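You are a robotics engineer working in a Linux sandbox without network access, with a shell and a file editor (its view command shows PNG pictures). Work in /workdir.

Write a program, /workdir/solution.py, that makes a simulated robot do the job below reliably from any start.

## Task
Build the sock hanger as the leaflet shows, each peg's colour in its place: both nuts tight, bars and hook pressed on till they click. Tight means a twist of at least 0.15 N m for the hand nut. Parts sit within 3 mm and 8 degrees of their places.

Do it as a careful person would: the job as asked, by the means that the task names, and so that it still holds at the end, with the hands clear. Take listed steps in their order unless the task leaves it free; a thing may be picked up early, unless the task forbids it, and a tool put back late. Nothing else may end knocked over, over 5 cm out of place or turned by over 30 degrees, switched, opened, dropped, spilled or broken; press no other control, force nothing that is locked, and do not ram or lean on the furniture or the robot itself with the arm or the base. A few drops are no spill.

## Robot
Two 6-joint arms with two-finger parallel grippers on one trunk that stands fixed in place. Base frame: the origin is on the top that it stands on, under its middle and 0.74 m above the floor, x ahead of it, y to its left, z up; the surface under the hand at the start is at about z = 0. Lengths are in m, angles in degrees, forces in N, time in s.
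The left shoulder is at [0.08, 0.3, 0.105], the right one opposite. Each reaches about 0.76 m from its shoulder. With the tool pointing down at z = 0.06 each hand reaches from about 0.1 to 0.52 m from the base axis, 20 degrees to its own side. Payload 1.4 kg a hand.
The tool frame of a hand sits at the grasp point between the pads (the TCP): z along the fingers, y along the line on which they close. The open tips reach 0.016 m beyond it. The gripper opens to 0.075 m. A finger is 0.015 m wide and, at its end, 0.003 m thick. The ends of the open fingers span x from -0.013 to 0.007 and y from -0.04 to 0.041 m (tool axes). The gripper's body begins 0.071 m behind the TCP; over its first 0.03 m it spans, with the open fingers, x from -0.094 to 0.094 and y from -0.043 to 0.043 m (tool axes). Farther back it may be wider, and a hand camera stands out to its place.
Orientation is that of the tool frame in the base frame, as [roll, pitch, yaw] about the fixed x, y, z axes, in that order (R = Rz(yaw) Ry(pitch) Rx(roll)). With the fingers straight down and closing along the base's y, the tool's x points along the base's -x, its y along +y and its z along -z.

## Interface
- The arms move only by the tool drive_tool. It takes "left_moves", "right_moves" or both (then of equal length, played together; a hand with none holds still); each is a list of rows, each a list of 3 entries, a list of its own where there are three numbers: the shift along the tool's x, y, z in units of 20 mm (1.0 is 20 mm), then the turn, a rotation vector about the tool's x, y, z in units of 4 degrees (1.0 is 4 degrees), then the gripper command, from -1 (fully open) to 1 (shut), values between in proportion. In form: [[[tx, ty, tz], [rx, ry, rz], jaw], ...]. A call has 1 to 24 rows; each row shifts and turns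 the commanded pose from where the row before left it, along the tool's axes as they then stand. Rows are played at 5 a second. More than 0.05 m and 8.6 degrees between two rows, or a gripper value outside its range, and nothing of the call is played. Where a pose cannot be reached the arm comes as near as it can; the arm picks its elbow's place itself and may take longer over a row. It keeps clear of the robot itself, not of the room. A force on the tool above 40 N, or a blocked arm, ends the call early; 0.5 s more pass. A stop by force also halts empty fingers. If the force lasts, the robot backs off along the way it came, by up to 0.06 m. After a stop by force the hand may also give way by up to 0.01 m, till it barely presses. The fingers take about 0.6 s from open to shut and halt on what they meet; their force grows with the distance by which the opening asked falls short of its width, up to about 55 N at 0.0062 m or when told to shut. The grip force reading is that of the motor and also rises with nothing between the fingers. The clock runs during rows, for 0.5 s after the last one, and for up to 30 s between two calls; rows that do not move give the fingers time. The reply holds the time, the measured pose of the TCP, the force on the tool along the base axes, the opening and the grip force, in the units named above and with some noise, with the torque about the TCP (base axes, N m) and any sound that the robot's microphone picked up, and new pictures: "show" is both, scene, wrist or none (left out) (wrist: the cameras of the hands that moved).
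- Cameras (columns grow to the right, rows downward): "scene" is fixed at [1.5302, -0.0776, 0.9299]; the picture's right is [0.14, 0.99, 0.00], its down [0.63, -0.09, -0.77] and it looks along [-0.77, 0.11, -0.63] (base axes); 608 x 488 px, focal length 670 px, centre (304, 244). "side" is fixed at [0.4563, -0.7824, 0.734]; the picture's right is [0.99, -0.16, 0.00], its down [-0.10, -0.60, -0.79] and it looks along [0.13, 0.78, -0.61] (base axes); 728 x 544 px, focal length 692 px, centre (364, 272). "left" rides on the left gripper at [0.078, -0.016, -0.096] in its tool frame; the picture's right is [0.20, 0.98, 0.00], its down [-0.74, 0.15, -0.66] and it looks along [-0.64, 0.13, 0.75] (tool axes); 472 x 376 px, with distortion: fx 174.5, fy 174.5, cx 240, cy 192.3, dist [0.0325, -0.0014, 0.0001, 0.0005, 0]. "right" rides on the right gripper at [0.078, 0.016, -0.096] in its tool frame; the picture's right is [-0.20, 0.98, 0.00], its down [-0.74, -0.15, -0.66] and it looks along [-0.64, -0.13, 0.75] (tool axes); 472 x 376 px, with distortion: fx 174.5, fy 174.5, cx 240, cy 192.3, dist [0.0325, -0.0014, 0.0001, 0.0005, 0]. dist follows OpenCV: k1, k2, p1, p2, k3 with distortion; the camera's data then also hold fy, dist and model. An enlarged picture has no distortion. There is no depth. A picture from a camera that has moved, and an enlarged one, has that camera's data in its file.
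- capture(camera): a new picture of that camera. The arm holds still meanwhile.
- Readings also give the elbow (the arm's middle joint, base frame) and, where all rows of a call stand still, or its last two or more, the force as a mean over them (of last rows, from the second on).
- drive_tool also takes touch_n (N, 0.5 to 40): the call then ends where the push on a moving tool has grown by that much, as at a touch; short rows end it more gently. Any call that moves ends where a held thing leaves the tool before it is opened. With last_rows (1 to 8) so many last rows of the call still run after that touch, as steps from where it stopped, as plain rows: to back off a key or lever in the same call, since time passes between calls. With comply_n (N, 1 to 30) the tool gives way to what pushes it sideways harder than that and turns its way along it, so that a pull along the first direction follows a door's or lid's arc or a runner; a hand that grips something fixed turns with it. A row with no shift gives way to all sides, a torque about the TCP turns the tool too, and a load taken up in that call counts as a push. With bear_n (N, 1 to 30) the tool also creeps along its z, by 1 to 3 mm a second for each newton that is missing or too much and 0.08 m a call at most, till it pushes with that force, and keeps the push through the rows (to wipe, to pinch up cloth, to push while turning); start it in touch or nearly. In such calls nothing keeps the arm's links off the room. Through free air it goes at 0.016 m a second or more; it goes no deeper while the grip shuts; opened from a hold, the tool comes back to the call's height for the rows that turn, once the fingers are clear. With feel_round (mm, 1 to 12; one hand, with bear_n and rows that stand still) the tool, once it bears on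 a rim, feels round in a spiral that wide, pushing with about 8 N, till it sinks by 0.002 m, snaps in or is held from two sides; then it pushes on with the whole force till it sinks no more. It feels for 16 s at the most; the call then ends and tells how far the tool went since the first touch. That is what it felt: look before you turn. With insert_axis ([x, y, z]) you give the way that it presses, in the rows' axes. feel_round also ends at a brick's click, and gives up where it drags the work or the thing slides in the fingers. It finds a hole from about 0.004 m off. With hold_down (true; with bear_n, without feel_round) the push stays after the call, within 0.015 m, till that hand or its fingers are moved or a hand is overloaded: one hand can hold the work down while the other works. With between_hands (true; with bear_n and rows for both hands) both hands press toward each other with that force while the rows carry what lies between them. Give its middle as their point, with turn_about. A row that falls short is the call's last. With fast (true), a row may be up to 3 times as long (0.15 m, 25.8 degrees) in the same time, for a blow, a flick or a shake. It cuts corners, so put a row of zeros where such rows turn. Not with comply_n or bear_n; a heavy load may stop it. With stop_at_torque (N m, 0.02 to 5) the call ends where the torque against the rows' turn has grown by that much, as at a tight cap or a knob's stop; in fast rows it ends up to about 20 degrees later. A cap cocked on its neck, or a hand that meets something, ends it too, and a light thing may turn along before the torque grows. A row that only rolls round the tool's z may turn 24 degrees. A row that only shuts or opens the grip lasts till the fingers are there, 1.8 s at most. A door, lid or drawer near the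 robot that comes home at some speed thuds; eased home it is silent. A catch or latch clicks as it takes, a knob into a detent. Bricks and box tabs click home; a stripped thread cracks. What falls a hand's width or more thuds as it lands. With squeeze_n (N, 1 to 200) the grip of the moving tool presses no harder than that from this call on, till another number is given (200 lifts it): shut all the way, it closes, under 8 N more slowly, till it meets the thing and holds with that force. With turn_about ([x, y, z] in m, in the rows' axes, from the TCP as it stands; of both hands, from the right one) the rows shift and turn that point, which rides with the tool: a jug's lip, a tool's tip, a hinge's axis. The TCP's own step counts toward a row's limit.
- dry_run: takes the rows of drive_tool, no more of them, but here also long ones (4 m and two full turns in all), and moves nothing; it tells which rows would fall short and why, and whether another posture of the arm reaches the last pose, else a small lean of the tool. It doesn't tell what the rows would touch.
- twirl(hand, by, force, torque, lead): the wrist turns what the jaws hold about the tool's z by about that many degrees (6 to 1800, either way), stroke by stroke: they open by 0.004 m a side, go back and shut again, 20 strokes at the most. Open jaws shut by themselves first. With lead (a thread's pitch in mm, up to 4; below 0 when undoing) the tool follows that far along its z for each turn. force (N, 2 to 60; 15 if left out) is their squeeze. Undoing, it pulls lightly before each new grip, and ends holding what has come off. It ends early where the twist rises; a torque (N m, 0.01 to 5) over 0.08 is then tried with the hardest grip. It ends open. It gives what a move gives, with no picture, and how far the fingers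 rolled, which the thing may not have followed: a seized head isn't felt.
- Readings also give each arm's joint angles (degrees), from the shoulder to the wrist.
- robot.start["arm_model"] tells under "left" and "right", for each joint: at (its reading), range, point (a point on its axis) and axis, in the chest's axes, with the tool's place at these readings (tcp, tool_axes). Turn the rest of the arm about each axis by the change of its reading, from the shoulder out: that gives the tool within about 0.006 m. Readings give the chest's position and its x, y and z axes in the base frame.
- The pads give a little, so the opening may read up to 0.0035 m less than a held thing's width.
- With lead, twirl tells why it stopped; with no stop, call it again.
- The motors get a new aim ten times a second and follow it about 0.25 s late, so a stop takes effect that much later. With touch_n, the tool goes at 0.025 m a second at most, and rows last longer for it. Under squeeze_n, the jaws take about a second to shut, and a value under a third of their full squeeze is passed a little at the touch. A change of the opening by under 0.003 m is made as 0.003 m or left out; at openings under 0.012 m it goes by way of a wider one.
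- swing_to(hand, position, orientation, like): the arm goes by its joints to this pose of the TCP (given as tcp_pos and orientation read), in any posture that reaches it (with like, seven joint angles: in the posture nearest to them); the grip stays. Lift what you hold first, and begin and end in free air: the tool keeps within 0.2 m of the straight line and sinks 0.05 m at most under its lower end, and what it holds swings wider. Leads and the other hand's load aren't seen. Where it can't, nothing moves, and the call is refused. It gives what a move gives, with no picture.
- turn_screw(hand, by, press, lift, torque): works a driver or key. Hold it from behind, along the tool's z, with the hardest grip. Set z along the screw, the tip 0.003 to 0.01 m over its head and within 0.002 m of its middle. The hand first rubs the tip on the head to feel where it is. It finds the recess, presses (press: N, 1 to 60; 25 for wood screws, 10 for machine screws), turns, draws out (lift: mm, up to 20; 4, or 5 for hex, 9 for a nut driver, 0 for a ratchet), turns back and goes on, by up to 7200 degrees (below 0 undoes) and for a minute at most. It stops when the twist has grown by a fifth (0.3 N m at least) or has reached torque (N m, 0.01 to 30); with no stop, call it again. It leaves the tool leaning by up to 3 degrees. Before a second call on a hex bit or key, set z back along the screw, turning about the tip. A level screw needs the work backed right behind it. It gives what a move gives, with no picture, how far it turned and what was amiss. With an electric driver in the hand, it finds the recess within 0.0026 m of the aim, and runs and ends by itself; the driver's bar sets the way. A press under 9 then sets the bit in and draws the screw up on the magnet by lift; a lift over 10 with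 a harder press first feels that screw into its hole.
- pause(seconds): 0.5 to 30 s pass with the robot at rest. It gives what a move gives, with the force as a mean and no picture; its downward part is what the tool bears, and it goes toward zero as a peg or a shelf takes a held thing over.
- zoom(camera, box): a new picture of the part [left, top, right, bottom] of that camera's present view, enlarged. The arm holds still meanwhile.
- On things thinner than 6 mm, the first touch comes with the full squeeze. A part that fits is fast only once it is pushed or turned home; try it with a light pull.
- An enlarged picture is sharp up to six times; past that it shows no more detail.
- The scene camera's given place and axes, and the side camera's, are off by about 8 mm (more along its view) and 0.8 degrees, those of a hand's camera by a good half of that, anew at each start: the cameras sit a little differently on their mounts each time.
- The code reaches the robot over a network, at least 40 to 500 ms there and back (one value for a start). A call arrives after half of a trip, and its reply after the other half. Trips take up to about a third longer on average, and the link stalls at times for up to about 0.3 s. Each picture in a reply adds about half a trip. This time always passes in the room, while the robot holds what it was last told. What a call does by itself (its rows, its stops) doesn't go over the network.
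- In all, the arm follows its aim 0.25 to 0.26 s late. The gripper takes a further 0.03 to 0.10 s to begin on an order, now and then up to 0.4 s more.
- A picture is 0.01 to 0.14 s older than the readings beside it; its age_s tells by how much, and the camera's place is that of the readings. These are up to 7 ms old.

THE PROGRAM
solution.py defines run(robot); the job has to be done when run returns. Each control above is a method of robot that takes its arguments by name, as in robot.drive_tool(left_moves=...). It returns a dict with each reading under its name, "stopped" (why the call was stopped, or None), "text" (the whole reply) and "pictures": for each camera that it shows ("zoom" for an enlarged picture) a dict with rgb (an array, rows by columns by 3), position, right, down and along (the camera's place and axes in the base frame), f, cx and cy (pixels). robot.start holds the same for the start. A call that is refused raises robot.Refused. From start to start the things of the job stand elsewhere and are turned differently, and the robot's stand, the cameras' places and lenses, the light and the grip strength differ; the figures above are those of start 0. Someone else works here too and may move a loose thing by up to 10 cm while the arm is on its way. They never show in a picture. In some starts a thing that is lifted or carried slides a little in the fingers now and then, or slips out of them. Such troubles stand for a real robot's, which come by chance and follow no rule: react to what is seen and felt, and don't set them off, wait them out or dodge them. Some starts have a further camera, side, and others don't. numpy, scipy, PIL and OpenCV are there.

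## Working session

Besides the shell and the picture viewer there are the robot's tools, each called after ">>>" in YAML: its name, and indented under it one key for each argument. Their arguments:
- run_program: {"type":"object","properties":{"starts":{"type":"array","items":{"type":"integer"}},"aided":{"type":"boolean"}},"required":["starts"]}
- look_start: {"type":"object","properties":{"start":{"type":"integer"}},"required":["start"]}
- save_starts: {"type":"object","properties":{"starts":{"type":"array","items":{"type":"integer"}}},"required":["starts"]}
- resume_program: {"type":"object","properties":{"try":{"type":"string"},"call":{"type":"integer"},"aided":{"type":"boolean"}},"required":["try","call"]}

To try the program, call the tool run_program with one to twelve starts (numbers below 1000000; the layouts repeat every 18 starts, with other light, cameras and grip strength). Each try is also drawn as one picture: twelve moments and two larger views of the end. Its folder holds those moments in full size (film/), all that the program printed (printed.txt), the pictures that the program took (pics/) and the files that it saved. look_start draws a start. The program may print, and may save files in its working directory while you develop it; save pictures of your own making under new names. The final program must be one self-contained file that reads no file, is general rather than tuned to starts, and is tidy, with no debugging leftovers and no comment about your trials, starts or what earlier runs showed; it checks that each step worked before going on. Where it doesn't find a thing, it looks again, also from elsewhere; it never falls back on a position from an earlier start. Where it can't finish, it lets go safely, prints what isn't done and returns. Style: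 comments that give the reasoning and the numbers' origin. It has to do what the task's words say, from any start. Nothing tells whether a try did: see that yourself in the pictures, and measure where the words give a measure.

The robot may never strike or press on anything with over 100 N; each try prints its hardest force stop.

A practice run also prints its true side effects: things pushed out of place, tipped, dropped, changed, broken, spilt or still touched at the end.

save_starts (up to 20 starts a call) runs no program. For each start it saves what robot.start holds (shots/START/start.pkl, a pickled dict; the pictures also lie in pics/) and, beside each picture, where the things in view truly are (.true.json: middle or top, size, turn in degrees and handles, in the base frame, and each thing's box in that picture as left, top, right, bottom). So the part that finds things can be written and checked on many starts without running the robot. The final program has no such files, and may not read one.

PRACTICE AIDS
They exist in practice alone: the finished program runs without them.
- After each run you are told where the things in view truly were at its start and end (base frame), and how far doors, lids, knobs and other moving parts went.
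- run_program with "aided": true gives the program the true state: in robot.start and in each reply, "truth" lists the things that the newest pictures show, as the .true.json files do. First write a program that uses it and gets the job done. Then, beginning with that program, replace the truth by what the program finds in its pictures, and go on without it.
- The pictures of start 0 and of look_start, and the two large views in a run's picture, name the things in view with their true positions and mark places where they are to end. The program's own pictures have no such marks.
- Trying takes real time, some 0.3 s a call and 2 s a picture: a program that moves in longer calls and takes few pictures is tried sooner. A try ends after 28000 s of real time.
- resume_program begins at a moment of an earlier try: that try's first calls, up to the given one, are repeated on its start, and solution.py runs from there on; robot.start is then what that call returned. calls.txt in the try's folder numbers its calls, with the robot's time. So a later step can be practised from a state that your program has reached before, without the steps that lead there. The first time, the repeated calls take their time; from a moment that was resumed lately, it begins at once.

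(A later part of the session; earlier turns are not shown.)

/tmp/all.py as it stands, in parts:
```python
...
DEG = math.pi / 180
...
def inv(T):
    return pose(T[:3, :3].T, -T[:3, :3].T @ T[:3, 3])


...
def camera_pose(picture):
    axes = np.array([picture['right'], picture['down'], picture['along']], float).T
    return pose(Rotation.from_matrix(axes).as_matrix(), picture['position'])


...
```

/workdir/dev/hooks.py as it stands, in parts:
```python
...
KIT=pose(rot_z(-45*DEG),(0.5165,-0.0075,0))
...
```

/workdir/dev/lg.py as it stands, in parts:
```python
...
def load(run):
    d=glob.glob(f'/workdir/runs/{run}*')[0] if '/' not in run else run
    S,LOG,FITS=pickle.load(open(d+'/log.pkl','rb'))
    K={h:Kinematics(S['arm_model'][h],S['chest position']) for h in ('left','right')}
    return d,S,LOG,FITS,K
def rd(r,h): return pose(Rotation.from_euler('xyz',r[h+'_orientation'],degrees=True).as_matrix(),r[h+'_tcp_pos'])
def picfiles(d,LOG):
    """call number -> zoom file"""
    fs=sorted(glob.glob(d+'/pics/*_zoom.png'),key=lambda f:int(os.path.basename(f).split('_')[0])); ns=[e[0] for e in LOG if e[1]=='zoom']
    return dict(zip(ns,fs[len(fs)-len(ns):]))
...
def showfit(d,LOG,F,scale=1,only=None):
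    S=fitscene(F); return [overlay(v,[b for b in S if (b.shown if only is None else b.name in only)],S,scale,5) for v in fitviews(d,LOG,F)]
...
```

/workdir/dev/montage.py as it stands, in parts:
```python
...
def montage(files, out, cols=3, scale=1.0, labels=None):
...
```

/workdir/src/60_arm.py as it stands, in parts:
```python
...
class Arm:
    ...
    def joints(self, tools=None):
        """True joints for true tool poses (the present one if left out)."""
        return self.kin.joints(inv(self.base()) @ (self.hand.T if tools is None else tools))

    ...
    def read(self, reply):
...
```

```bash
cd /workdir; cat src/10_math.py src/20_shape.py src/40_kinematics.py
```

```text
import contextlib
import itertools
import math

import cv2
import numpy as np
from scipy.linalg import block_diag
from scipy.spatial.transform import Rotation

MM = 0.001
DEG = math.pi / 180
UP = np.array([0.0, 0.0, 1.0])


# ---------------------------------------------------------------- poses

def pose(rot=None, pos=None):
    out = np.eye(4)
    if rot is not None:
        out[:3, :3] = rot
    if pos is not None:
        out[:3, 3] = pos
    return out


def shift(x=0.0, y=0.0, z=0.0):
    return pose(pos=(x, y, z))


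def inv(T):
    return pose(T[:3, :3].T, -T[:3, :3].T @ T[:3, 3])


def apply(T, points):
    return np.asarray(points, float) @ T[:3, :3].T + T[:3, 3]


def rot_exp(vector):
    return cv2.Rodrigues(np.asarray(vector, float))[0]


def rot_log(rot):
    return Rotation.from_matrix(rot).as_rotvec()


def rot_x(angle):
    return rot_exp((angle, 0, 0))


def rot_y(angle):
    return rot_exp((0, angle, 0))


def rot_z(angle):
    return rot_exp((0, 0, angle))


def step_pose(T, step):
    """T shifted by step[:3] and turned by step[3:], both along its own axes."""
    return T @ pose(rot_exp(step[3:]), step[:3])


def pose_step(A, B):
    """The step that step_pose needs to get from A to B."""
    D = inv(A) @ B
    return np.r_[D[:3, 3], rot_log(D[:3, :3])]


def blend(A, B, part):
    return step_pose(A, part * pose_step(A, B))


def yaw_of(T):
    return math.atan2(T[1, 0], T[0, 0])


def lean_of(T):
    return math.acos(min(1.0, T[2, 2]))


def wrap(angle, period=2 * math.pi):
    return (angle + period / 2) % period - period / 2


def unit(vectors):
    return vectors / np.maximum(np.linalg.norm(vectors, axis=-1, keepdims=True), 1e-12)


def best_of(entries):
    return max(entries, key=lambda entry: entry[0])


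def spread(shift_mm, turn_deg):
    """Covariance of a pose from standard deviations (one number, or one per axis)."""
    return np.diag(np.r_[np.broadcast_to(shift_mm, 3) * MM, np.broadcast_to(turn_deg, 3) * DEG] ** 2)


def standing(shift_mm, turn_deg):
    """Covariance of the pose of a thing that stands on a level surface."""
    return spread((shift_mm, shift_mm, 0.01), (0.01, 0.01, turn_deg))



# ---------------------------------------------------------------- shapes

# Surface colours as the cameras show them in even light (RGB).
PAINT = {'mat': (69, 70, 74), 'table': (195, 192, 184), 'white': (215, 215, 218),
         'teal': (45, 145, 145), 'wood': (165, 122, 72), 'orange': (215, 130, 45),
         'brass': (170, 135, 40), 'grey': (126, 129, 136), 'blue': (40, 95, 190),
         'yellow': (195, 168, 40), 'red': (180, 42, 46), 'black': (26, 26, 27),
         'steel': (105, 105, 108), 'hole': (35, 25, 20), 'paper': (205, 203, 200),
         'clear': (0, 0, 0)}  # clear things are in the arms' way, but hide nothing
PAINTS = list(PAINT)


class Solid:
    """A convex piece between two like polygons, with its edges rounded by `r`.
    `lines` says which edges are looked for in pictures: all, the outline or none."""

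    def __init__(self, low, high, paint, r=0.0, lines='all'):
        low, high = np.asarray(low, float), np.asarray(high, float)
        n, nxt = len(low), np.roll(np.arange(len(low)), -1)
        self.corners = np.r_[low, high]
        middle = self.corners.mean(0)
        normals = unit(np.r_[np.cross(high[nxt] - low, high - low[nxt]),
                             [np.cross(ring - middle, ring[nxt] - middle).sum(0) for ring in (low, high)]])
        centres = np.r_[(low + low[nxt] + high + high[nxt]) / 4, [low.mean(0), high.mean(0)]]
        normals *= np.sign(np.sum(normals * (centres - middle), 1))[:, None]
        self.planes = np.c_[normals, (self.corners @ normals.T).max(0) + r]
        sides = normals[:n]
        self.a, self.b = np.r_[low, high, low[nxt]], np.r_[low[nxt], high[nxt], high[nxt]]
        self.n1 = np.r_[sides, sides, sides]
        self.n2 = np.r_[np.tile(normals[n], (n, 1)), np.tile(normals[n + 1], (n, 1)), sides[nxt]]
        self.ball = np.r_[middle, np.linalg.norm(self.corners - middle, axis=1).max() + r]
        self.paint, self.r, self.lines = PAINTS.index(paint), r, lines


def oblong(x, y, z):
    return [(x[0], y[0], z), (x[1], y[0], z), (x[1], y[1], z), (x[0], y[1], z)]


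def about(middle, width):
    return middle - width / 2, middle + width / 2


def box(x, y, z, paint, r=0.0, lines='all'):
    """A box over the given ranges (mm)."""
    x, y, z = (np.array([min(span) + r, max(span) - r]) * MM for span in (x, y, z))
    return Solid(oblong(x, y, z[0]), oblong(x, y, z[1]), paint, r * MM, lines)


def taper(x0, y0, z0, x1, y1, z1, paint, lines='all'):
    """A piece that runs from one oblong to another (mm)."""
    return Solid(np.array(oblong(x0, y0, z0)) * MM, np.array(oblong(x1, y1, z1)) * MM, paint, 0.0, lines)


def rod(a, b, radius, paint, end_radius=None, sides=20, lines='all'):
    """A round piece from point a to point b (mm)."""
    a, b = np.array(a, float), np.array(b, float)
    axis = unit(b - a)
    e1 = unit(np.cross(axis, (0.0, 1.0, 0.0) if abs(axis[1]) < 0.9 else (1.0, 0.0, 0.0)))
    angles = np.arange(sides) * 2 * math.pi / sides
    ring = np.outer(np.cos(angles), e1) + np.outer(np.sin(angles), np.cross(axis, e1))
    ring *= 2 / (1 + math.cos(math.pi / sides))
    return Solid((a + radius * ring) * MM, (b + (end_radius or radius) * ring) * MM, paint, 0.0, lines)


class Shape:
    """Solids gathered into arrays, for casting rays, measuring gaps and drawing edges."""

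    def __init__(self, solids):
        self.solids = solids
        most = max(len(s.planes) for s in solids)
        self.planes = np.array([s.planes[np.arange(most) % len(s.planes)] for s in solids])
        self.balls = np.array([s.ball for s in solids])
        self.paints = np.array([s.paint for s in solids])
        self.a, self.b, self.n1, self.n2 = (np.concatenate([getattr(s, key) for s in solids])
                                            for key in ('a', 'b', 'n1', 'n2'))
        self.owner = np.concatenate([np.full(len(s.a), i) for i, s in enumerate(solids)])
        self.r = np.array([s.r for s in solids])[self.owner]
        lines = np.array([s.lines for s in solids])[self.owner]
        self.drawn = lines != 'none'
        self.sharp = (lines == 'all') & (np.sum(self.n1 * self.n2, 1) < math.cos(35 * DEG))
        self.corners = np.concatenate([s.corners for s in solids])
        self.low, self.high = self.corners.min(0) - self.r.max(), self.corners.max(0) + self.r.max()
        self.middle, self.radius = (self.low + self.high) / 2, np.linalg.norm(self.high - self.low) / 2

    def cast(self, origin, rays, skip=None):
        """Distance to, and paint of, the first solid on each unit ray (inf and -1 for none)."""
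        to_ball = self.balls[:, :3] - origin
        along = rays @ to_ball.T
        near = (np.sum(to_ball ** 2, 1) - along ** 2 < self.balls[:, 3] ** 2) & (along > -self.balls[:, 3])
        near &= self.paints != PAINTS.index('clear')
        if skip is not None:
            near[np.arange(len(rays)), skip] = False
        ray, solid = np.nonzero(near)
        room = (self.planes[:, :, 3] - self.planes[:, :, :3] @ origin)[solid]
        rate = np.einsum('kpi,ki->kp', self.planes[solid, :, :3], rays[ray])
        at = room / np.where(np.abs(rate) < 1e-9, 1e-9, rate)
        enter = np.where(rate <= -1e-9, at, -np.inf).max(1)
        hit = (enter < np.where(rate > -1e-9, at, np.inf).min(1)) & (enter > 0)
        order = np.argsort(-enter[hit])
        distance, paint = np.full(len(rays), np.inf), np.full(len(rays), -1)
        distance[ray[hit][order]] = enter[hit][order]
        paint[ray[hit][order]] = self.paints[solid[hit][order]]
        return distance, paint

    def gap(self, points, reach=0.05):
        """Distance of each point from the shape, somewhat short near corners; `reach` at most."""
        flat = points.reshape(-1, 3)
        out = np.full(len(flat), reach)
        close = np.nonzero(np.all((flat > self.low - reach) & (flat < self.high + reach), 1))[0]
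        flat = flat[close].T
        for solid in self.solids if len(close) else ():
            out[close] = np.minimum(out[close], (solid.planes[:, :3] @ flat - solid.planes[:, 3:]).max(0))
        return out.reshape(points.shape[:-1])

    def skin(self, spacing):
        """Points on the surface, about `spacing` apart, the corners among them."""
        points = []
        for solid in self.solids:
            low, high = np.split(solid.corners, 2)
            count = int(np.linalg.norm(high - low, axis=1).max() / spacing) + 2
            rings = [low + t * (high - low) for t in np.linspace(0, 1, count)]
            for cap in (low, high):
                count = int(np.linalg.norm(cap - cap.mean(0), axis=1).max() / spacing) + 2
                rings += [cap.mean(0) + t * (cap - cap.mean(0)) for t in np.linspace(0, 1, count)[:-1]]
            for ring in rings:
                for a, b in zip(ring, np.roll(ring, 1, 0)):
                    points.append(np.linspace(a, b, int(np.linalg.norm(b - a) / spacing) + 1, endpoint=False))
        points = np.concatenate(points)
        points = points[np.argsort(-np.linalg.norm(points - self.middle, axis=1))]
        points = points[self.gap(points) > -self.r.max() - 0.5 * MM]
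        return points[np.unique(np.floor(points / (0.8 * spacing)), axis=0, return_index=True)[1]]



# ---------------------------------------------------------------- kinematics

# Link lengths (m), worked out from the joint axes in arm_model.
SHOULDER, UPPER_ARM, FOREARM, WRIST = 0.02, 0.264, 0.25224, 0.0739
FOREARM_BEND = 13.76 * DEG
TCP_FROM_WRIST = np.array([0.044, 0.0, 0.1664])


def turns(axis, angles):
    """Rotation matrices about x, y or z (0, 1, 2) for an array of angles."""
    out = np.zeros(np.shape(angles) + (3, 3))
    i, j = (axis + 1) % 3, (axis + 2) % 3
    out[..., axis, axis] = 1
    out[..., i, i] = out[..., j, j] = np.cos(angles)
    out[..., j, i], out[..., i, j] = np.sin(angles), -np.sin(angles)
    return out


def poses(rot, pos):
    rot, pos = np.asarray(rot), np.asarray(pos, float)
    out = np.zeros(np.broadcast_shapes(rot.shape[:-2], pos.shape[:-1]) + (4, 4))
    out[..., :3, :3], out[..., :3, 3], out[..., 3, 3] = rot, pos, 1
    return out


def pointing(heading, tilt, roll=0.0):
    """Tool axes for fingers that lean out of the vertical by `tilt`, toward `heading`."""
    return turns(2, heading) @ turns(1, np.pi - np.asarray(tilt)) @ turns(2, roll)


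class Kinematics:
    """Joint vectors hold the six real joints (radians): swing, shoulder, elbow, wrist pitch,
    wrist yaw and roll, signed alike for both arms. All methods take batches."""

    REAL = [0, 1, 3, 4, 5, 6]
    ZERO = np.array([0, 0, 0, 0, 90, 0])

    def __init__(self, model, chest):
        mirror = np.sign(model['axis'][0][2])
        self.signs = np.array([mirror, 1, 1, 1, mirror, mirror])
        self.base = np.add(chest, [*model['point'][0][:2], model['point'][1][2]]).round(3)
        self.low, self.high = np.sort([self.from_reading(side) for side in np.transpose(model['range'])], 0)

    def from_reading(self, angles):
        return (np.asarray(angles, float)[self.REAL] - self.ZERO) * self.signs * DEG

    def to_reading(self, q):
        return np.insert(q / DEG * self.signs + self.ZERO, 2, 0.0).tolist()

    def chain(self, q):
        """The tool's pose, a point on each joint's axis, and each axis."""
        q = np.moveaxis(np.asarray(q, float), -1, 0)
        swing = turns(2, q[0])
        links = [swing @ turns(1, a) for a in (q[1], q[1] + q[2] - FOREARM_BEND, q[1] + q[2] + q[3])]
        points = [self.base + 0 * swing[..., 0], self.base + SHOULDER * swing[..., 0]]
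        for link, length in zip(links, (UPPER_ARM, FOREARM, WRIST)):
            points.append(points[-1] + length * link[..., 2])
        rot = links[2] @ turns(0, q[4]) @ turns(2, q[5])
        axes = [swing[..., 2]] + 3 * [swing[..., 1]] + [links[2][..., 0], rot[..., 2]]
        return poses(rot, points[-1] + rot @ TCP_FROM_WRIST), np.stack(points + points[-1:], -2), np.stack(axes, -2)

    def tool(self, q):
        return self.chain(q)[0]

    def jacobian(self, q, point=None):
        """Shift of a point on the tool (the TCP if left out) and turn, per radian of each joint."""
        T, points, axes = self.chain(q)
        return np.r_[np.cross(axes, (T[:3, 3] if point is None else point) - points).T, axes.T]

    def joints(self, T):
        """The elbow-up posture for a tool pose; NaN where the arm is too short."""
        rot = T[..., :3, :3]
        wrist = T[..., :3, 3] - rot @ TCP_FROM_WRIST - self.base
        swing = np.arctan2(wrist[..., 1], wrist[..., 0])
        rot = turns(2, -swing) @ rot
        pitch = np.arctan2(rot[..., 0, 2], rot[..., 2, 2]) % (2 * math.pi)
        yaw, roll = -np.arcsin(np.clip(rot[..., 1, 2], -1, 1)), np.arctan2(rot[..., 1, 0], rot[..., 1, 1])
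        out = np.hypot(wrist[..., 0], wrist[..., 1]) - SHOULDER - WRIST * np.sin(pitch)
        up = wrist[..., 2] - WRIST * np.cos(pitch)
        cosine = (out ** 2 + up ** 2 - UPPER_ARM ** 2 - FOREARM ** 2) / (2 * UPPER_ARM * FOREARM)
        bend = np.arccos(np.where(np.abs(cosine) < 1, cosine, np.nan))
        shoulder = np.arctan2(out, up) - np.arctan2(FOREARM * np.sin(bend), UPPER_ARM + FOREARM * np.cos(bend))
        elbow = bend + FOREARM_BEND
        return np.stack([swing, shoulder, elbow, pitch - shoulder - elbow, yaw, roll], -1)

    def margin(self, q):
        """How far the nearest joint is from its stop, a straight elbow counted as one (radians)."""
        room = np.minimum(np.minimum(q - self.low, self.high - q).min(-1), q[..., 2] - FOREARM_BEND - 12 * DEG)
        return np.nan_to_num(room, nan=-1.0)
```

```bash
cd /workdir; cat dev/lg.py dev/calls.py; tail -40 runs/039_start1/trace.txt | cut -c1-200
```

```text
exec(open('/workdir/dev/sim.py').read())
def load(run):
    d=glob.glob(f'/workdir/runs/{run}*')[0] if '/' not in run else run
    S,LOG,FITS=pickle.load(open(d+'/log.pkl','rb'))
    K={h:Kinematics(S['arm_model'][h],S['chest position']) for h in ('left','right')}
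    return d,S,LOG,FITS,K
def rd(r,h): return pose(Rotation.from_euler('xyz',r[h+'_orientation'],degrees=True).as_matrix(),r[h+'_tcp_pos'])
def picfiles(d,LOG):
    """call number -> zoom file"""
    fs=sorted(glob.glob(d+'/pics/*_zoom.png'),key=lambda f:int(os.path.basename(f).split('_')[0])); ns=[e[0] for e in LOG if e[1]=='zoom']
    return dict(zip(ns,fs[len(fs)-len(ns):]))
ALL=dict(SHAPES,trunk=TRUNK_SHAPE,foot=FOOT_SHAPE)
def fitscene(F):
    out=[];nf=nl=0
    for name,T,shown,free in F['bodies']:
        if name=='finger': sh=FINGER_SHAPES[(-1,1)[nf%2]]; nf+=1
        elif name=='link': sh=LINK_SHAPES[nl%3]; nl+=1
        elif name=='palm': sh=palm_shape(pose(pos=(.078,0,-.096)))
        else: sh=ALL[name]
        b=Frame(T,None,None,sh,name); b.shown=shown; out.append(b)
    return out
def fitviews(d,LOG,F):
    pf=picfiles(d,LOG); return [View(loadpic(pf[call]),Frame(E)) for call,pic,E in F['views'] if call in pf]
def showfit(d,LOG,F,scale=1,only=None):
    S=fitscene(F); return [overlay(v,[b for b in S if (b.shown if only is None else b.name in only)],S,scale,5) for v in fitviews(d,LOG,F)]
def moves(LOG,K,h,lo=0,hi=1e9):
    prev=None
    for n,name,kw,r,note in LOG:
        if name=='zoom' or h+'_tcp_pos' not in r: continue
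        T=rd(r,h); q=K[h].joints(T)
        if lo<=n<=hi and (kw.get('hand')==h or h+'_moves' in kw):
            s=f"{n} {name[:5]} q{q/DEG} kit{(inv(KIT)@T)[:3,3]*1e3}"
            if name=='swing_to':
                a=K[h].from_reading(kw['like']); s+=f" aim-prev{(a-prev)/DEG if prev is not None else ''} aim-q{(a-q)/DEG}"
            print(s,r[h+'_wrist_force'])
        prev=q
"""calls.py RUN lo hi : the moves of a logged run"""
import sys,pickle,glob,numpy as np
np.set_printoptions(precision=1,suppress=True,linewidth=200)
S,LOG,F=pickle.load(open(glob.glob(f'/workdir/runs/{sys.argv[1]}')[0]+'/log.pkl','rb'))
c,s=np.cos(-np.pi/4),np.sin(-np.pi/4); R=np.array([[c,-s,0],[s,c,0],[0,0,1]])
for n,name,kw,r,note in LOG:
    if int(sys.argv[2])<=n<=int(sys.argv[3]):
        if name=='zoom': print(n,'zoom',kw['camera']); continue
        h=kw.get('hand') or ('left' if 'left_moves' in kw else 'right')
        print(n,name[:5],h[0],len(kw.get(h+'_moves',[])),'t%.0f'%r['time'],(np.array(r[h+'_tcp_pos'])-(.5165,-.0075,0))@R*1e3,np.array(r[h+'_joint angles'])[[0,1,3,4,5,6]],'F',np.array(r[h+'_wrist_force'])@R,'w%.1f'%(r[h+'_grip_width']*1e3),(r['stopped'] or '')[:50],r.get('heard',''),[k+str(r[k])[:60] for k in r if 'reach' in k] or '')
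[195 270s] fit 189 0.91/2103 tray:0.1,0.0(0.87/967) cpu0.3
[195 270s] tray [-0.03  0.11 -0.    0.    0.    0.  ]
[195 270s] fit 190 0.27/337 BAD[0.27] x5 right:4.8,1.1 spine:1.3,0.2(0.26/82) cpu0.4
[196 270s] fit 191 0.53/677 BAD[0.15, 0.92] x5 right:7.1,0.3 spine:0.4,0.3(0.52/144) cpu0.9
[202 281s] TROUBLE the bar is not where it was
[202 281s] press right bar (48, -90) -4.8 25.86613015557608
[202 281s] press left bar (9, 90) -13.5 34.0
[204 283s] fit 192 0.04/330 BAD[0.04] right:11.5,1.9 spine:0.3,0.2(0.06/87) cpu0.1
[204 283s] fit 193 0.04/330 BAD[0.04] x5 right:11.5,1.9 spine:0.3,0.2(0.07/86) cpu0.3
[206 283s] fit 194 0.73/2124 tray:1.2,0.0(0.83/968) cpu0.3
[206 283s] tray [ 1.09  0.57 -0.    0.01  0.01 -0.01]
[206 283s] fit 195 0.04/329 BAD[0.04] x5 right:10.8,1.6 spine:0.3,0.4(0.05/87) cpu0.3
[207 283s] fit 196 0.34/655 BAD[0.19, 0.49] x5 right:63.2,15.4 spine:0.3,0.4(0.38/187) cpu0.9
[213 294s] TROUBLE the bar is not where it was
[213 294s] press right bar (48, -90) -4.7 25.879102149299666
[213 294s] press left bar (9, 90) -13.4 34.0
[215 296s] fit 197 0.04/372 BAD[0.04] right:15.3,2.5 spine:0.8,0.2(0.03/89) cpu0.1
[215 296s] fit 198 0.06/364 BAD[0.06] x5 right:9.0,1.6 spine:0.5,0.3(0.15/92) cpu0.3
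[217 296s] fit 199 0.86/2133 tray:0.9,0.0(0.87/969) cpu0.3
[217 296s] tray [-0.92  0.24 -0.   -0.   -0.    0.03]
[217 296s] fit 200 0.07/364 BAD[0.07] x5 right:9.2,1.7 spine:0.5,0.2(0.16/92) cpu0.3
[218 296s] fit 201 0.44/641 BAD[0.06, 0.89] x5 right:8.2,0.8 spine:0.2,0.4(0.50/152) cpu0.9
[223 305s] TROUBLE the bar is not where it was
[223 305s] Traceback (most recent call last):
  File "solution.py", line 2437, in run
    try: fn(rb)
         ~~^^^^
  File "solution.py", line 2527, in main
    stages(c)
    ~~~~~~^^^
  File "solution.py", line 2516, in stages
    if n not in skip: t=time.process_time(); f(); checkpoint(c,n); say('cpu',round(time.process_time()-t))
                                             ~^^
  File "solution.py", line 2315, in press_bars
    self.press_home(team)
    ~~~~~~~~~~~~~~~^^^^^^
  File "solution.py", line 2309, in press_home
    raise Trouble('no click was heard')
<run_path>.Trouble: no click was heard
```

```bash
cd /workdir; export OMP_NUM_THREADS=1 OPENBLAS_NUM_THREADS=1; cat > /tmp/v.py <<'E'
exec(open('/workdir/dev/lg.py').read())
d,S,LOG,FITS,K=load('039_start1')
ims=[]
for i in (187,191,192):
    ims+=showfit(d,LOG,FITS[i],1)
print([im.shape for im in ims])
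montage(ims,'view/m50.png',2) if 'montage' in globals() else None
E
python3 /tmp/v.py; cat dev/montage.py; grep -n "fit 18[3-9]" runs/039_start1/trace.txt
```

```text
import sys, cv2, numpy as np
def montage(files, out, cols=3, scale=1.0, labels=None):
    ims=[cv2.imread(f) if isinstance(f,str) else f for f in files]
    h=max(i.shape[0] for i in ims); w=max(i.shape[1] for i in ims)
    rows=(len(ims)+cols-1)//cols
    M=np.zeros((rows*h,cols*w,3),np.uint8)
    for k,i in enumerate(ims):
        i=i.copy()
        lab = labels[k] if labels else (files[k].split('/')[-1] if isinstance(files[k],str) else str(k))
        cv2.putText(i,lab,(4,14),cv2.FONT_HERSHEY_SIMPLEX,0.5,(0,255,255),1,cv2.LINE_AA)
        M[(k//cols)*h:(k//cols)*h+i.shape[0],(k%cols)*w:(k%cols)*w+i.shape[1]]=i
    if scale!=1: M=cv2.resize(M,None,fx=scale,fy=scale,interpolation=cv2.INTER_AREA if scale<1 else cv2.INTER_CUBIC)
    cv2.imwrite(out,M)
if __name__=='__main__':
    montage(sys.argv[4:],sys.argv[1],int(sys.argv[2]),float(sys.argv[3]))
254:[180 256s] fit 183 0.92/651 right:0.9,0.3 cam:1.0,0.0 bar:1.2,0.6(0.92/248) spine:3.0,0.1(0.96/250) cpu0.1
257:[184 259s] fit 184 0.94/635 right:1.2,0.4 cam:0.7,0.0 bar:1.3,0.7(0.92/250) spine:0.5,0.1(0.97/235) cpu0.1
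259:[187 261s] fit 185 0.94/629 right:0.8,0.3 cam:0.8,0.0 bar:1.2,0.7(0.93/250) spine:0.4,0.2(0.97/235) cpu0.1
262:[191 266s] fit 186 0.93/978 right:2.5,0.3 cam:0.3,0.0 bar:1.5,2.0(0.97/229) spine:0.2,0.1(0.93/231) cpu0.1
268:[193 270s] fit 187 0.27/337 BAD[0.27] right:4.8,1.1 spine:1.3,0.2(0.27/82) cpu0.1
269:[193 270s] fit 188 0.27/337 BAD[0.27] x5 right:4.8,1.1 spine:1.3,0.2(0.27/82) cpu0.4
270:[195 270s] fit 189 0.91/2103 tray:0.1,0.0(0.87/967) cpu0.3Traceback (most recent call last):
  File "/tmp/v.py", line 5, in <module>
    ims+=showfit(d,LOG,FITS[i],1)
                       ~~~~^^^
IndexError: list index out of range
```

```bash
cd /workdir; export OMP_NUM_THREADS=1 OPENBLAS_NUM_THREADS=1; cat > /tmp/v.py <<'E'
exec(open('/workdir/dev/lg.py').read())
FF=None
d,S,LOG,FF,K=load('039_start1')
print(d,len(FF))
E
python3 /tmp/v.py; cat dev/sim.py; ls runs/039_start1*
```

```text
/workdir/runs/039_start12 128
"""Offline cell with the known layout, no robot."""
exec(open('/workdir/dev/env.py').read())
LEAF=pickle.load(open('/workdir/dev/leaflets.pkl','rb'))
ROW=[['blue','yellow','yellow','blue','blue'],['yellow','red','blue','yellow','red']]
def kp(u,v,z,heading,tilt,roll=0): return KIT@pose(pointing(heading*DEG,tilt*DEG,roll*DEG),np.array([u,v,z])*MM)
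class R0:
    class Refused(Exception): pass
def cell(n):
    r=R0(); r.start=pickle.load(open(f'/workdir/shots/{n}/start.pkl','rb')); c=(globals().get("Job") or Handling)(r)
    c.tray=c.add('tray',KIT.copy()); c.spine=c.add('spine',at(0,0,88))
    for i in range(4): c.add('bar',at(222.7+41*i,0,20))
    for r in (0,1):
        for i in range(5): c.add(ROW[r][i],at(RACK_ROWS[r],46*(i-2),76))
    c.add('nut',at(30,100,8)); c.add('nut',at(-30,100,8)); c.add('post',at(-335.3,55,8,90)); c.add('hook',at(-335.2,-85,8))
    for t in c.things[1:]: t.T=inv(KIT)@t.T; t.parent=c.tray
    v=LEAF[n%18]; c.leaflet=c.add('leaflet',(v if isinstance(v,np.ndarray) else v[0]).copy())
    for a in c.arms: put(a,c.HOME[a.side])
    return c
def put(a,q,w=None):
    q=a.joints(q) if np.ndim(q)==2 else q
    a.q=a.reading_for(q); a.q=a.reading_for(q); a.place()
    if w is not None:
        a.width=w
        for f,s in zip(a.fingers,(-1,1)): f.T=shift(y=s*w/2)
def who(c,a,q,w,load=None):
    S=c.scene(); g0=c.gaps(a,q[None],w,ignore=S,load=load,reach=.03).min(); out={'own':round(g0*1e3,1)} if g0<.0299 else {}
    for b in S:
        g=c.gaps(a,q[None],w,ignore=[x for x in S if x is not b],load=load,reach=.03).min()
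        if g<g0-1e-6: out[b.name+str(S.index(b))]=round(g*1e3,1)
    return {k:float(v) for k,v in out.items()}
PARK=pose(rot_z(11*DEG),(0.152,0.568,0))@shift(y=.085)
runs/039_start1:
calls.txt
cp_loose.pkl
cp_parked.pkl
cp_read.pkl
cp_ready.pkl
cp_staged.pkl
film
film.png
log.pkl
pics
printed.txt
solution.py
trace.txt

runs/039_start10:
calls.txt
cp_back.pkl
cp_bars.pkl
cp_blue.pkl
cp_end.pkl
cp_hook.pkl
cp_loose.pkl
cp_nut1.pkl
cp_nut2.pkl
cp_parked.pkl
cp_post.pkl
cp_read.pkl
cp_ready.pkl
cp_red.pkl
cp_staged.pkl
cp_yellow.pkl
film
film.png
log.pkl
pics
printed.txt
solution.py
trace.txt

runs/039_start12:
calls.txt
film
film.png
log.pkl
pics
printed.txt
solution.py
trace.txt

runs/039_start13:
calls.txt
cp_back.pkl
cp_bars.pkl
cp_blue.pkl
cp_end.pkl
cp_hook.pkl
cp_loose.pkl
cp_nut1.pkl
cp_nut2.pkl
cp_parked.pkl
cp_post.pkl
cp_read.pkl
cp_ready.pkl
cp_red.pkl
cp_staged.pkl
cp_yellow.pkl
film
film.png
log.pkl
pics
printed.txt
solution.py
trace.txt

runs/039_start14:
calls.txt
cp_back.pkl
cp_bars.pkl
cp_blue.pkl
cp_end.pkl
cp_hook.pkl
cp_loose.pkl
cp_nut1.pkl
cp_nut2.pkl
cp_parked.pkl
cp_post.pkl
cp_read.pkl
cp_ready.pkl
cp_red.pkl
cp_staged.pkl
cp_yellow.pkl
film
film.png
log.pkl
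pics
printed.txt
solution.py
trace.txt
```

```bash
cd /workdir; export OMP_NUM_THREADS=1 OPENBLAS_NUM_THREADS=1; sed -i "s#glob.glob(f'/workdir/runs/{run}\*')\[0\]#sorted(glob.glob(f'/workdir/runs/{run}*'),key=len)[0]#" dev/lg.py; cat > /tmp/v.py <<'E'
exec(open('/workdir/dev/lg.py').read())
d,S,LOG,FF,K=load('039_start1')
ims=[]
for i in (187,191,192):
    ims+=showfit(d,LOG,FF[i],1)
print([im.shape for im in ims])
montage(ims,'view/m50.png',2)
E
python3 /tmp/v.py
```

```text
[(376, 472, 3), (376, 472, 3), (376, 472, 3), (376, 472, 3)]
```

View /workdir/view/m50.png

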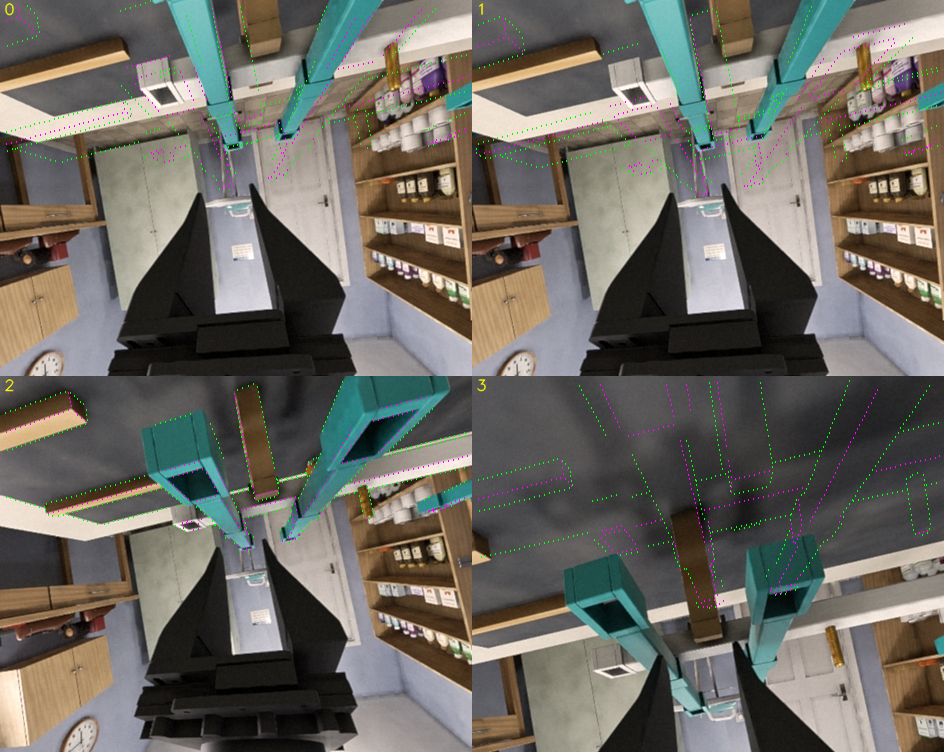

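```bash
cd /workdir; export OMP_NUM_THREADS=1 OPENBLAS_NUM_THREADS=1; cat > /tmp/v.py <<'E'
exec(open('/workdir/dev/lg.py').read())
d,S,LOG,FF,K=load('039_start1')
for n,name,kw,r,note in LOG:
    if n in (193,196,204,207,215,218,191,190,187,186) and name=='zoom':
        p=r['pictures']['zoom']; print(n,kw,{k:(np.round(v,3).tolist() if not isinstance(v,str) else v) for k,v in p.items()}, r['text'][:300])
E
python3 /tmp/v.py; python3 dev/calls.py 039_start1 188 208
```

```text
186 {'camera': 'right', 'box': [187, 118, 312, 218]} {'position': [0.451, -0.251, 0.092], 'right': [-0.603, 0.779, 0.171], 'down': [0.106, -0.134, 0.985], 'along': [0.79, 0.612, -0.001], 'f': 659.7, 'cx': 200.5, 'cy': 279.1, 'age_s': 0.041} 3.78 times; it has an f, cx and cy of its own
187 {'camera': 'scene', 'box': [137, 260, 238, 342]} {'position': [1.084, 0.084, 0.944], 'right': [0.017, 1.0, 0.0], 'down': [0.83, -0.014, -0.557], 'along': [-0.557, 0.009, -0.83], 'f': 3391.6, 'cx': 997.3, 'cy': -95.2, 'age_s': 0.076} 5.95 times; it has an f, cx and cy of its own
190 {'camera': 'right', 'box': [178, 44, 377, 203]} {'position': [0.427, -0.216, 0.12], 'right': [-0.345, 0.93, 0.124], 'down': [0.021, -0.125, 0.992], 'along': [0.938, 0.345, 0.024], 'f': 420.0, 'cx': 148.5, 'cy': 349.7, 'age_s': 0.025} 2.41 times; it has an f, cx and cy of its own
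191 {'camera': 'scene', 'box': [123, 250, 247, 350]} {'position': [1.084, 0.084, 0.944], 'right': [0.017, 1.0, 0.0], 'down': [0.83, -0.014, -0.557], 'along': [-0.557, 0.009, -0.83], 'f': 2781.1, 'cx': 884.7, 'cy': -29.3, 'age_s': 0.093} 4.88 times; it has an f, cx and cy of its own
193 {'camera': 'right', 'box': [43, 0, 460, 332]} {'position': [0.514, -0.193, 0.138], 'right': [-0.592, 0.777, 0.213], 'down': [0.237, -0.084, 0.968], 'along': [0.77, 0.624, -0.134], 'f': 203.5, 'cx': 224.3, 'cy': 216.5, 'age_s': 0.031} 1.17 times; it has an f, cx and cy of its own
196 {'camera': 'right', 'box': [0, 0, 472, 376]} {'position': [0.513, -0.193, 0.136], 'right': [-0.591, 0.777, 0.216], 'down': [0.244, -0.083, 0.966], 'along': [0.769, 0.624, -0.14], 'f': 180.5, 'cx': 240.0, 'cy': 192.1, 'age_s': 0.035} 1.03 times; it has an f, cx and cy of its own
204 {'camera': 'right', 'box': [104, 0, 391, 229]} {'position': [0.519, -0.195, 0.161], 'right': [-0.606, 0.776, 0.174], 'down': [0.141, -0.11, 0.984], 'along': [0.783, 0.621, -0.043], 'f': 293.3, 'cx': 224.3, 'cy': 313.5, 'age_s': 0.033} 1.68 times; it has an f, cx and cy of its own
207 {'camera': 'right', 'box': [0, 0, 472, 376]} {'position': [0.506, -0.199, 0.164], 'right': [-0.594, 0.778, 0.206], 'down': [0.202, -0.104, 0.974], 'along': [0.779, 0.62, -0.095], 'f': 180.5, 'cx': 240.0, 'cy': 192.1, 'age_s': 0.023} 1.03 times; it has an f, cx and cy of its own
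215 {'camera': 'right', 'box': [113, 0, 367, 202]} {'position': [0.516, -0.193, 0.159], 'right': [-0.607, 0.775, 0.176], 'down': [0.158, -0.099, 0.982], 'along': [0.779, 0.624, -0.062], 'f': 329.5, 'cx': 236.1, 'cy': 352.3, 'age_s': 0.024} 1.89 times; it has an f, cx and cy of its own
218 {'camera': 'right', 'box': [0, 0, 472, 376]} {'position': [0.514, -0.193, 0.152], 'right': [-0.602, 0.776, 0.188], 'down': [0.186, -0.092, 0.978], 'along': [0.776, 0.624, -0.089], 'f': 180.5, 'cx': 240.0, 'cy': 192.1, 'age_s': 0.031} 1.03 times; it has an f, cx and cy of its own
188 drive r 1 t264 [140.9 -93.4  88.3] [  7.5  25.   92.6  19.9  61.6 -26.3] F [-0.1  0.   0.9] w33.9   
189 drive r 7 t266 [137.  -96.4 120.5] [ 12.1  17.4  97.7  15.1  79.2 -11.5] F [-0.6 -0.7 -1.3] w33.9   
190 zoom right
191 zoom scene
192 drive r 9 t270 [139.3 -12.6 109.5] [ 13.5  53.1  36.7  55.7  65.7 -22.9] F [-2.9 -4.2 -1.1] w30.8   
193 zoom right
194 zoom scene
195 zoom side
196 zoom right
197 drive r 1 t274 [140.4  -9.6 115.5] [ 13.5  53.1  35.9  55.4  65.7 -22.9] F [3.  3.8 2.9] w30.8   
198 drive l 1 t275 [-363.2   42.6  375.4] [  5.3 -25.6  75.9  73.6  90.   -0.7] F [-0.8 -1.3 -1.8] w31.6   
199 drive r 1 t276 [140.4  -9.7 115.3] [ 13.5  53.1  35.9  55.4  65.7 -22.9] F [2.7 4.8 1.2] w30.8   
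200 drive r 5 t278 [141.7 -18.5 126.2] [ 13.   60.8  17.1  69.2  65.6 -23.3] F [0.9 3.  0.8] w30.8   
201 drive l 1 t279 [-363.2   42.6  375.5] [  5.3 -25.6  75.8  73.6  90.   -0.7] F [ 0.2 -0.1 -2. ] w31.6   
202 drive l 5 t281 [-366.2   41.4  400.5] [  4.9 -20.4  64.   80.5  89.9  -0.7] F [ 0.4 -1.3 -4.6] w31.6   
203 drive r 4 t283 [148.6  -5.7 143.3] [ 13.   50.1  37.2  52.2  65.6 -22.9] F [1.1 2.1 0.9] w30.8   
204 zoom right
205 zoom scene
206 zoom side
207 zoom right
208 drive r 1 t287 [142.5 -16.6 137.7] [ 12.8  49.1  38.9  54.4  65.2 -22.7] F [-5.8 -8.3 -3.1] w30.8   
```

```bash
cd /workdir; export OMP_NUM_THREADS=1 OPENBLAS_NUM_THREADS=1; for s in 1 3 8 9 10 13 14; do echo $s $(grep "press right bar" runs/039_start$s/trace.txt | head -1); done; cat > /tmp/v.py <<'E'
exec(open('/workdir/dev/lg.py').read())
d,S,LOG,FF,K=load('039_start1')
np.set_printoptions(precision=2,suppress=True,linewidth=200)
mount=inv(rd(S,'right'))@camera_pose(json.load(open(d+'/pics/000_right.json')))
for n,name,kw,r,note in LOG:
    if 189<=n<=223:
        if name=='zoom':
            if kw['camera']=='right':
                p=r['pictures']['zoom']; T=camera_pose(p)@inv(mount); print(n,'zoom',r.get('time'),K['right'].joints(T)/DEG,(inv(KIT)@T)[:3,3]*1e3,p['age_s'])
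        else:
            T=rd(r,'right'); print(n,name,list(kw)[0],r['time'],K['right'].joints(T)/DEG,(inv(KIT)@T)[:3,3]*1e3,r['right_wrist_force'],r['right_wrist_torque'])
print([e for e in LOG if e[0]==192][0][3]['text'])
E
python3 /tmp/v.py
```

```text
1 [191 266s] press right bar (48, -90) -4.8 25.866989885625472
3 [192 214s] press right bar (39, -90) -9.7 34.0
8 [191 243s] press right bar (39, -90) -10.0 32.93854818782021
9 [267 390s] press right bar (42, 90) -7.8 30.23299626690477
10 [170 194s] press right bar (45, -90) -6.5 28.549096835349594
13 [223 278s] press right bar (39, -90) -8.9 32.24096360525921
14 [171 205s] press right bar (42, 90) -7.3 28.492847694675095
189 drive_tool right_moves 265.8 [ 12.15  17.4   97.63  15.15 -10.74 -11.48] [137.04 -96.45 120.5 ] [-0.9, -0.1, -1.3] [0.04, -0.01, 0.09]
190 zoom None [ 12.28  17.28  97.78  15.09 -10.71 -11.36] [135.82 -96.33 120.6 ] 0.025
192 drive_tool right_moves 269.5 [ 13.46  53.1   36.74  55.69 -24.3  -22.9 ] [139.3  -12.59 109.5 ] [-5.0, -0.9, -1.1] [-0.07, 0.02, -0.1]
193 zoom None [ 13.49  52.67  36.04  55.26 -24.3  -22.85] [140.82  -9.6  118.64] 0.031
196 zoom None [ 13.49  52.77  36.33  55.26 -24.34 -22.86] [140.33 -10.2  115.9 ] 0.035
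197 drive_tool right_moves 274.2 [ 13.52  53.08  35.84  55.47 -24.29 -22.88] [140.43  -9.62 115.5 ] [4.8, 0.6, 2.9] [0.01, 0.09, -0.06]
198 drive_tool left_moves 275.3 [ 13.52  53.01  36.    55.38 -24.29 -22.87] [140.36  -9.69 115.4 ] [4.5, 1.0, 1.6] [-0.04, 0.06, -0.07]
199 drive_tool right_moves 276.4 [ 13.52  52.99  36.05  55.35 -24.29 -22.87] [140.36  -9.69 115.3 ] [5.3, 1.5, 1.2] [-0.03, 0.08, -0.08]
200 drive_tool right_moves 278.3 [ 12.96    nan    nan    nan -24.34 -23.33] [141.7  -18.53 126.2 ] [2.8, 1.5, 0.8] [-0.04, 0.1, -0.09]
201 drive_tool left_moves 279.3 [ 12.94  62.    15.93  70.07 -24.38 -23.36] [141.42 -19.23 120.1 ] [3.3, 1.3, -0.2] [0.0, 0.08, -0.04]
202 drive_tool left_moves 281.1 [ 12.94  61.17  16.34  68.79 -24.37 -23.31] [143.4  -15.98 127.9 ] [2.8, 0.9, 0.1] [-0.05, 0.06, -0.03]
203 drive_tool right_moves 282.8 [ 13.    49.92  37.44  52.04 -24.46 -22.91] [148.56  -5.73 143.3 ] [2.2, 0.7, 0.9] [-0.02, -0.05, -0.01]
204 zoom None [ 13.05  48.17  39.07  50.93 -24.43 -22.82] [147.51  -6.43 152.53] 0.033
207 zoom None [ 12.79  47.74  38.98  54.96 -24.91 -22.68] [140.8  -19.44 149.29] 0.023
208 drive_tool right_moves 287.4 [ 12.84  49.19  38.72  54.51 -24.79 -22.76] [142.48 -16.62 137.7 ] [-10.0, -1.8, -3.1] [0.0, 0.06, -0.01]
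209 drive_tool left_moves 288.3 [ 12.84  49.26  38.57  54.59 -24.79 -22.75] [142.48 -16.48 137.8 ] [-9.4, -2.2, -4.1] [-0.02, 0.04, 0.0]
210 drive_tool right_moves 289.3 [ 12.84  49.09  38.91  54.32 -24.83 -22.72] [142.41 -16.4  137.9 ] [-8.5, -1.9, -3.5] [0.02, 0.02, 0.04]
211 drive_tool right_moves 291.1 [ 12.57  55.27  22.73  66.63 -24.79 -23.01] [141.63 -23.26 152.3 ] [2.5, 0.6, 1.6] [0.0, 0.08, -0.04]
212 drive_tool left_moves 292.1 [ 12.54  53.48  23.98  64.42 -24.8  -23.  ] [144.11 -19.8  166.2 ] [5.8, 2.3, 2.2] [-0.01, 0.06, -0.05]
213 drive_tool left_moves 293.9 [ 12.51  53.32  23.71  64.18 -24.84 -23.08] [144.96 -18.95 169.8 ] [3.6, 1.1, 2.0] [0.01, 0.01, -0.03]
214 drive_tool right_moves 295.6 [ 13.43  48.89  37.27  52.8  -24.24 -23.07] [143.75  -6.58 152.7 ] [-6.5, -2.0, -0.7] [0.03, -0.03, 0.02]
215 zoom None [ 13.46  48.53  38.66  52.11 -24.09 -22.98] [143.29  -7.39 148.81] 0.024
218 zoom None [ 13.46  49.29  39.05  52.68 -24.08 -23.  ] [142.02  -9.47 137.74] 0.031
219 drive_tool right_moves 300.4 [ 13.44  49.75  38.24  53.   -24.08 -23.1 ] [142.84  -8.63 137.7 ] [-10.0, -2.0, -3.4] [0.03, 0.0, 0.03]
220 drive_tool left_moves 301.5 [ 13.44  49.77  38.19  53.03 -24.08 -23.1 ] [142.84  -8.63 137.8 ] [-10.4, -2.5, -3.2] [0.03, -0.08, 0.02]
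221 drive_tool right_moves 302.5 [ 13.45  49.83  38.08  53.08 -24.07 -23.09] [142.84  -8.49 137.8 ] [-9.9, -1.8, -3.3] [0.03, -0.04, 0.03]
222 drive_tool right_moves 304.3 [ 12.69  57.12  20.37  66.21 -24.63 -23.5 ] [145.17 -16.76 148.7 ] [3.3, 1.3, 0.6] [0.0, 0.09, -0.07]
223 drive_tool left_moves 305.3 [ 12.71  57.12  19.4   66.21 -24.53 -23.45] [146.09 -15.41 154.3 ] [4.6, 1.6, 1.1] [0.0, 0.13, -0.02]
time: 269.5
left_tcp_pos: [0.2894, 0.2793, 0.3758]
left_orientation: [179.0, 56.2, 173.5]
left_wrist_force: [-1.0, -0.1, -0.1]
left_wrist_torque: [-0.04, 0.01, 0.03]
left_grip_width: 0.0363
left_grasp_force: 0.0
left_joint angles: [5.3, -25.7, 0.0, 75.9, 73.6, 90.0, -0.7]
left_elbow: [-0.0341, 0.309, 0.3432]
right_tcp_pos: [0.6061, -0.1149, 0.1095]
right_orientation: [173.0, 40.8, -138.6]
right_wrist_force: [-5.0, -0.9, -1.1]
right_wrist_torque: [-0.07, 0.02, -0.1]
right_grip_width: 0.0308
right_grasp_force: 0.1
right_joint angles: [13.5, 53.1, 0.0, 36.7, 55.7, 65.7, -22.9]
right_elbow: [0.285, -0.2459, 0.2641]
right joints allow a turn about the tool's z of: [140.0, -90.0]
chest position: [-0.0001, 0.0, 0.1049]
chest axes: [[1.0, 0.0, 0.0], [0.0, 1.0, 0.0], [0.0, 0.0, 1.0]]
```

```bash
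cd /workdir; export OMP_NUM_THREADS=1 OPENBLAS_NUM_THREADS=1; cat > /tmp/v.py <<'E'
exec(open('/workdir/dev/lg.py').read())
d,S,LOG,FF,K=load('039_start1')
pf=picfiles(d,LOG)
ns=[193,196,204,207,215,218,195,206,217]
montage([cv2.resize(cv2.imread(pf[n]),(472,376)) for n in ns],'view/m51.png',3,labels=[str(n) for n in ns])
E
python3 /tmp/v.py; sed -n 186,210p runs/039_start1/calls.txt | cut -c1-200
```

```text
186 261.5 s zoom
187 262.1 s zoom
188 263.6 s drive_tool
189 265.8 s drive_tool
190 266.1 s zoom
191 266.5 s zoom
192 269.5 s drive_tool
193 269.7 s zoom
194 270.6 s zoom
195 271.0 s zoom
196 272.1 s zoom
197 274.2 s drive_tool
198 275.3 s drive_tool
199 276.4 s drive_tool
200 278.3 s drive_tool
201 279.3 s drive_tool
202 281.1 s drive_tool
203 282.8 s drive_tool
204 283.1 s zoom
205 283.9 s zoom
206 284.3 s zoom
207 285.3 s zoom
208 287.4 s drive_tool
209 288.3 s drive_tool
210 289.3 s drive_tool
```

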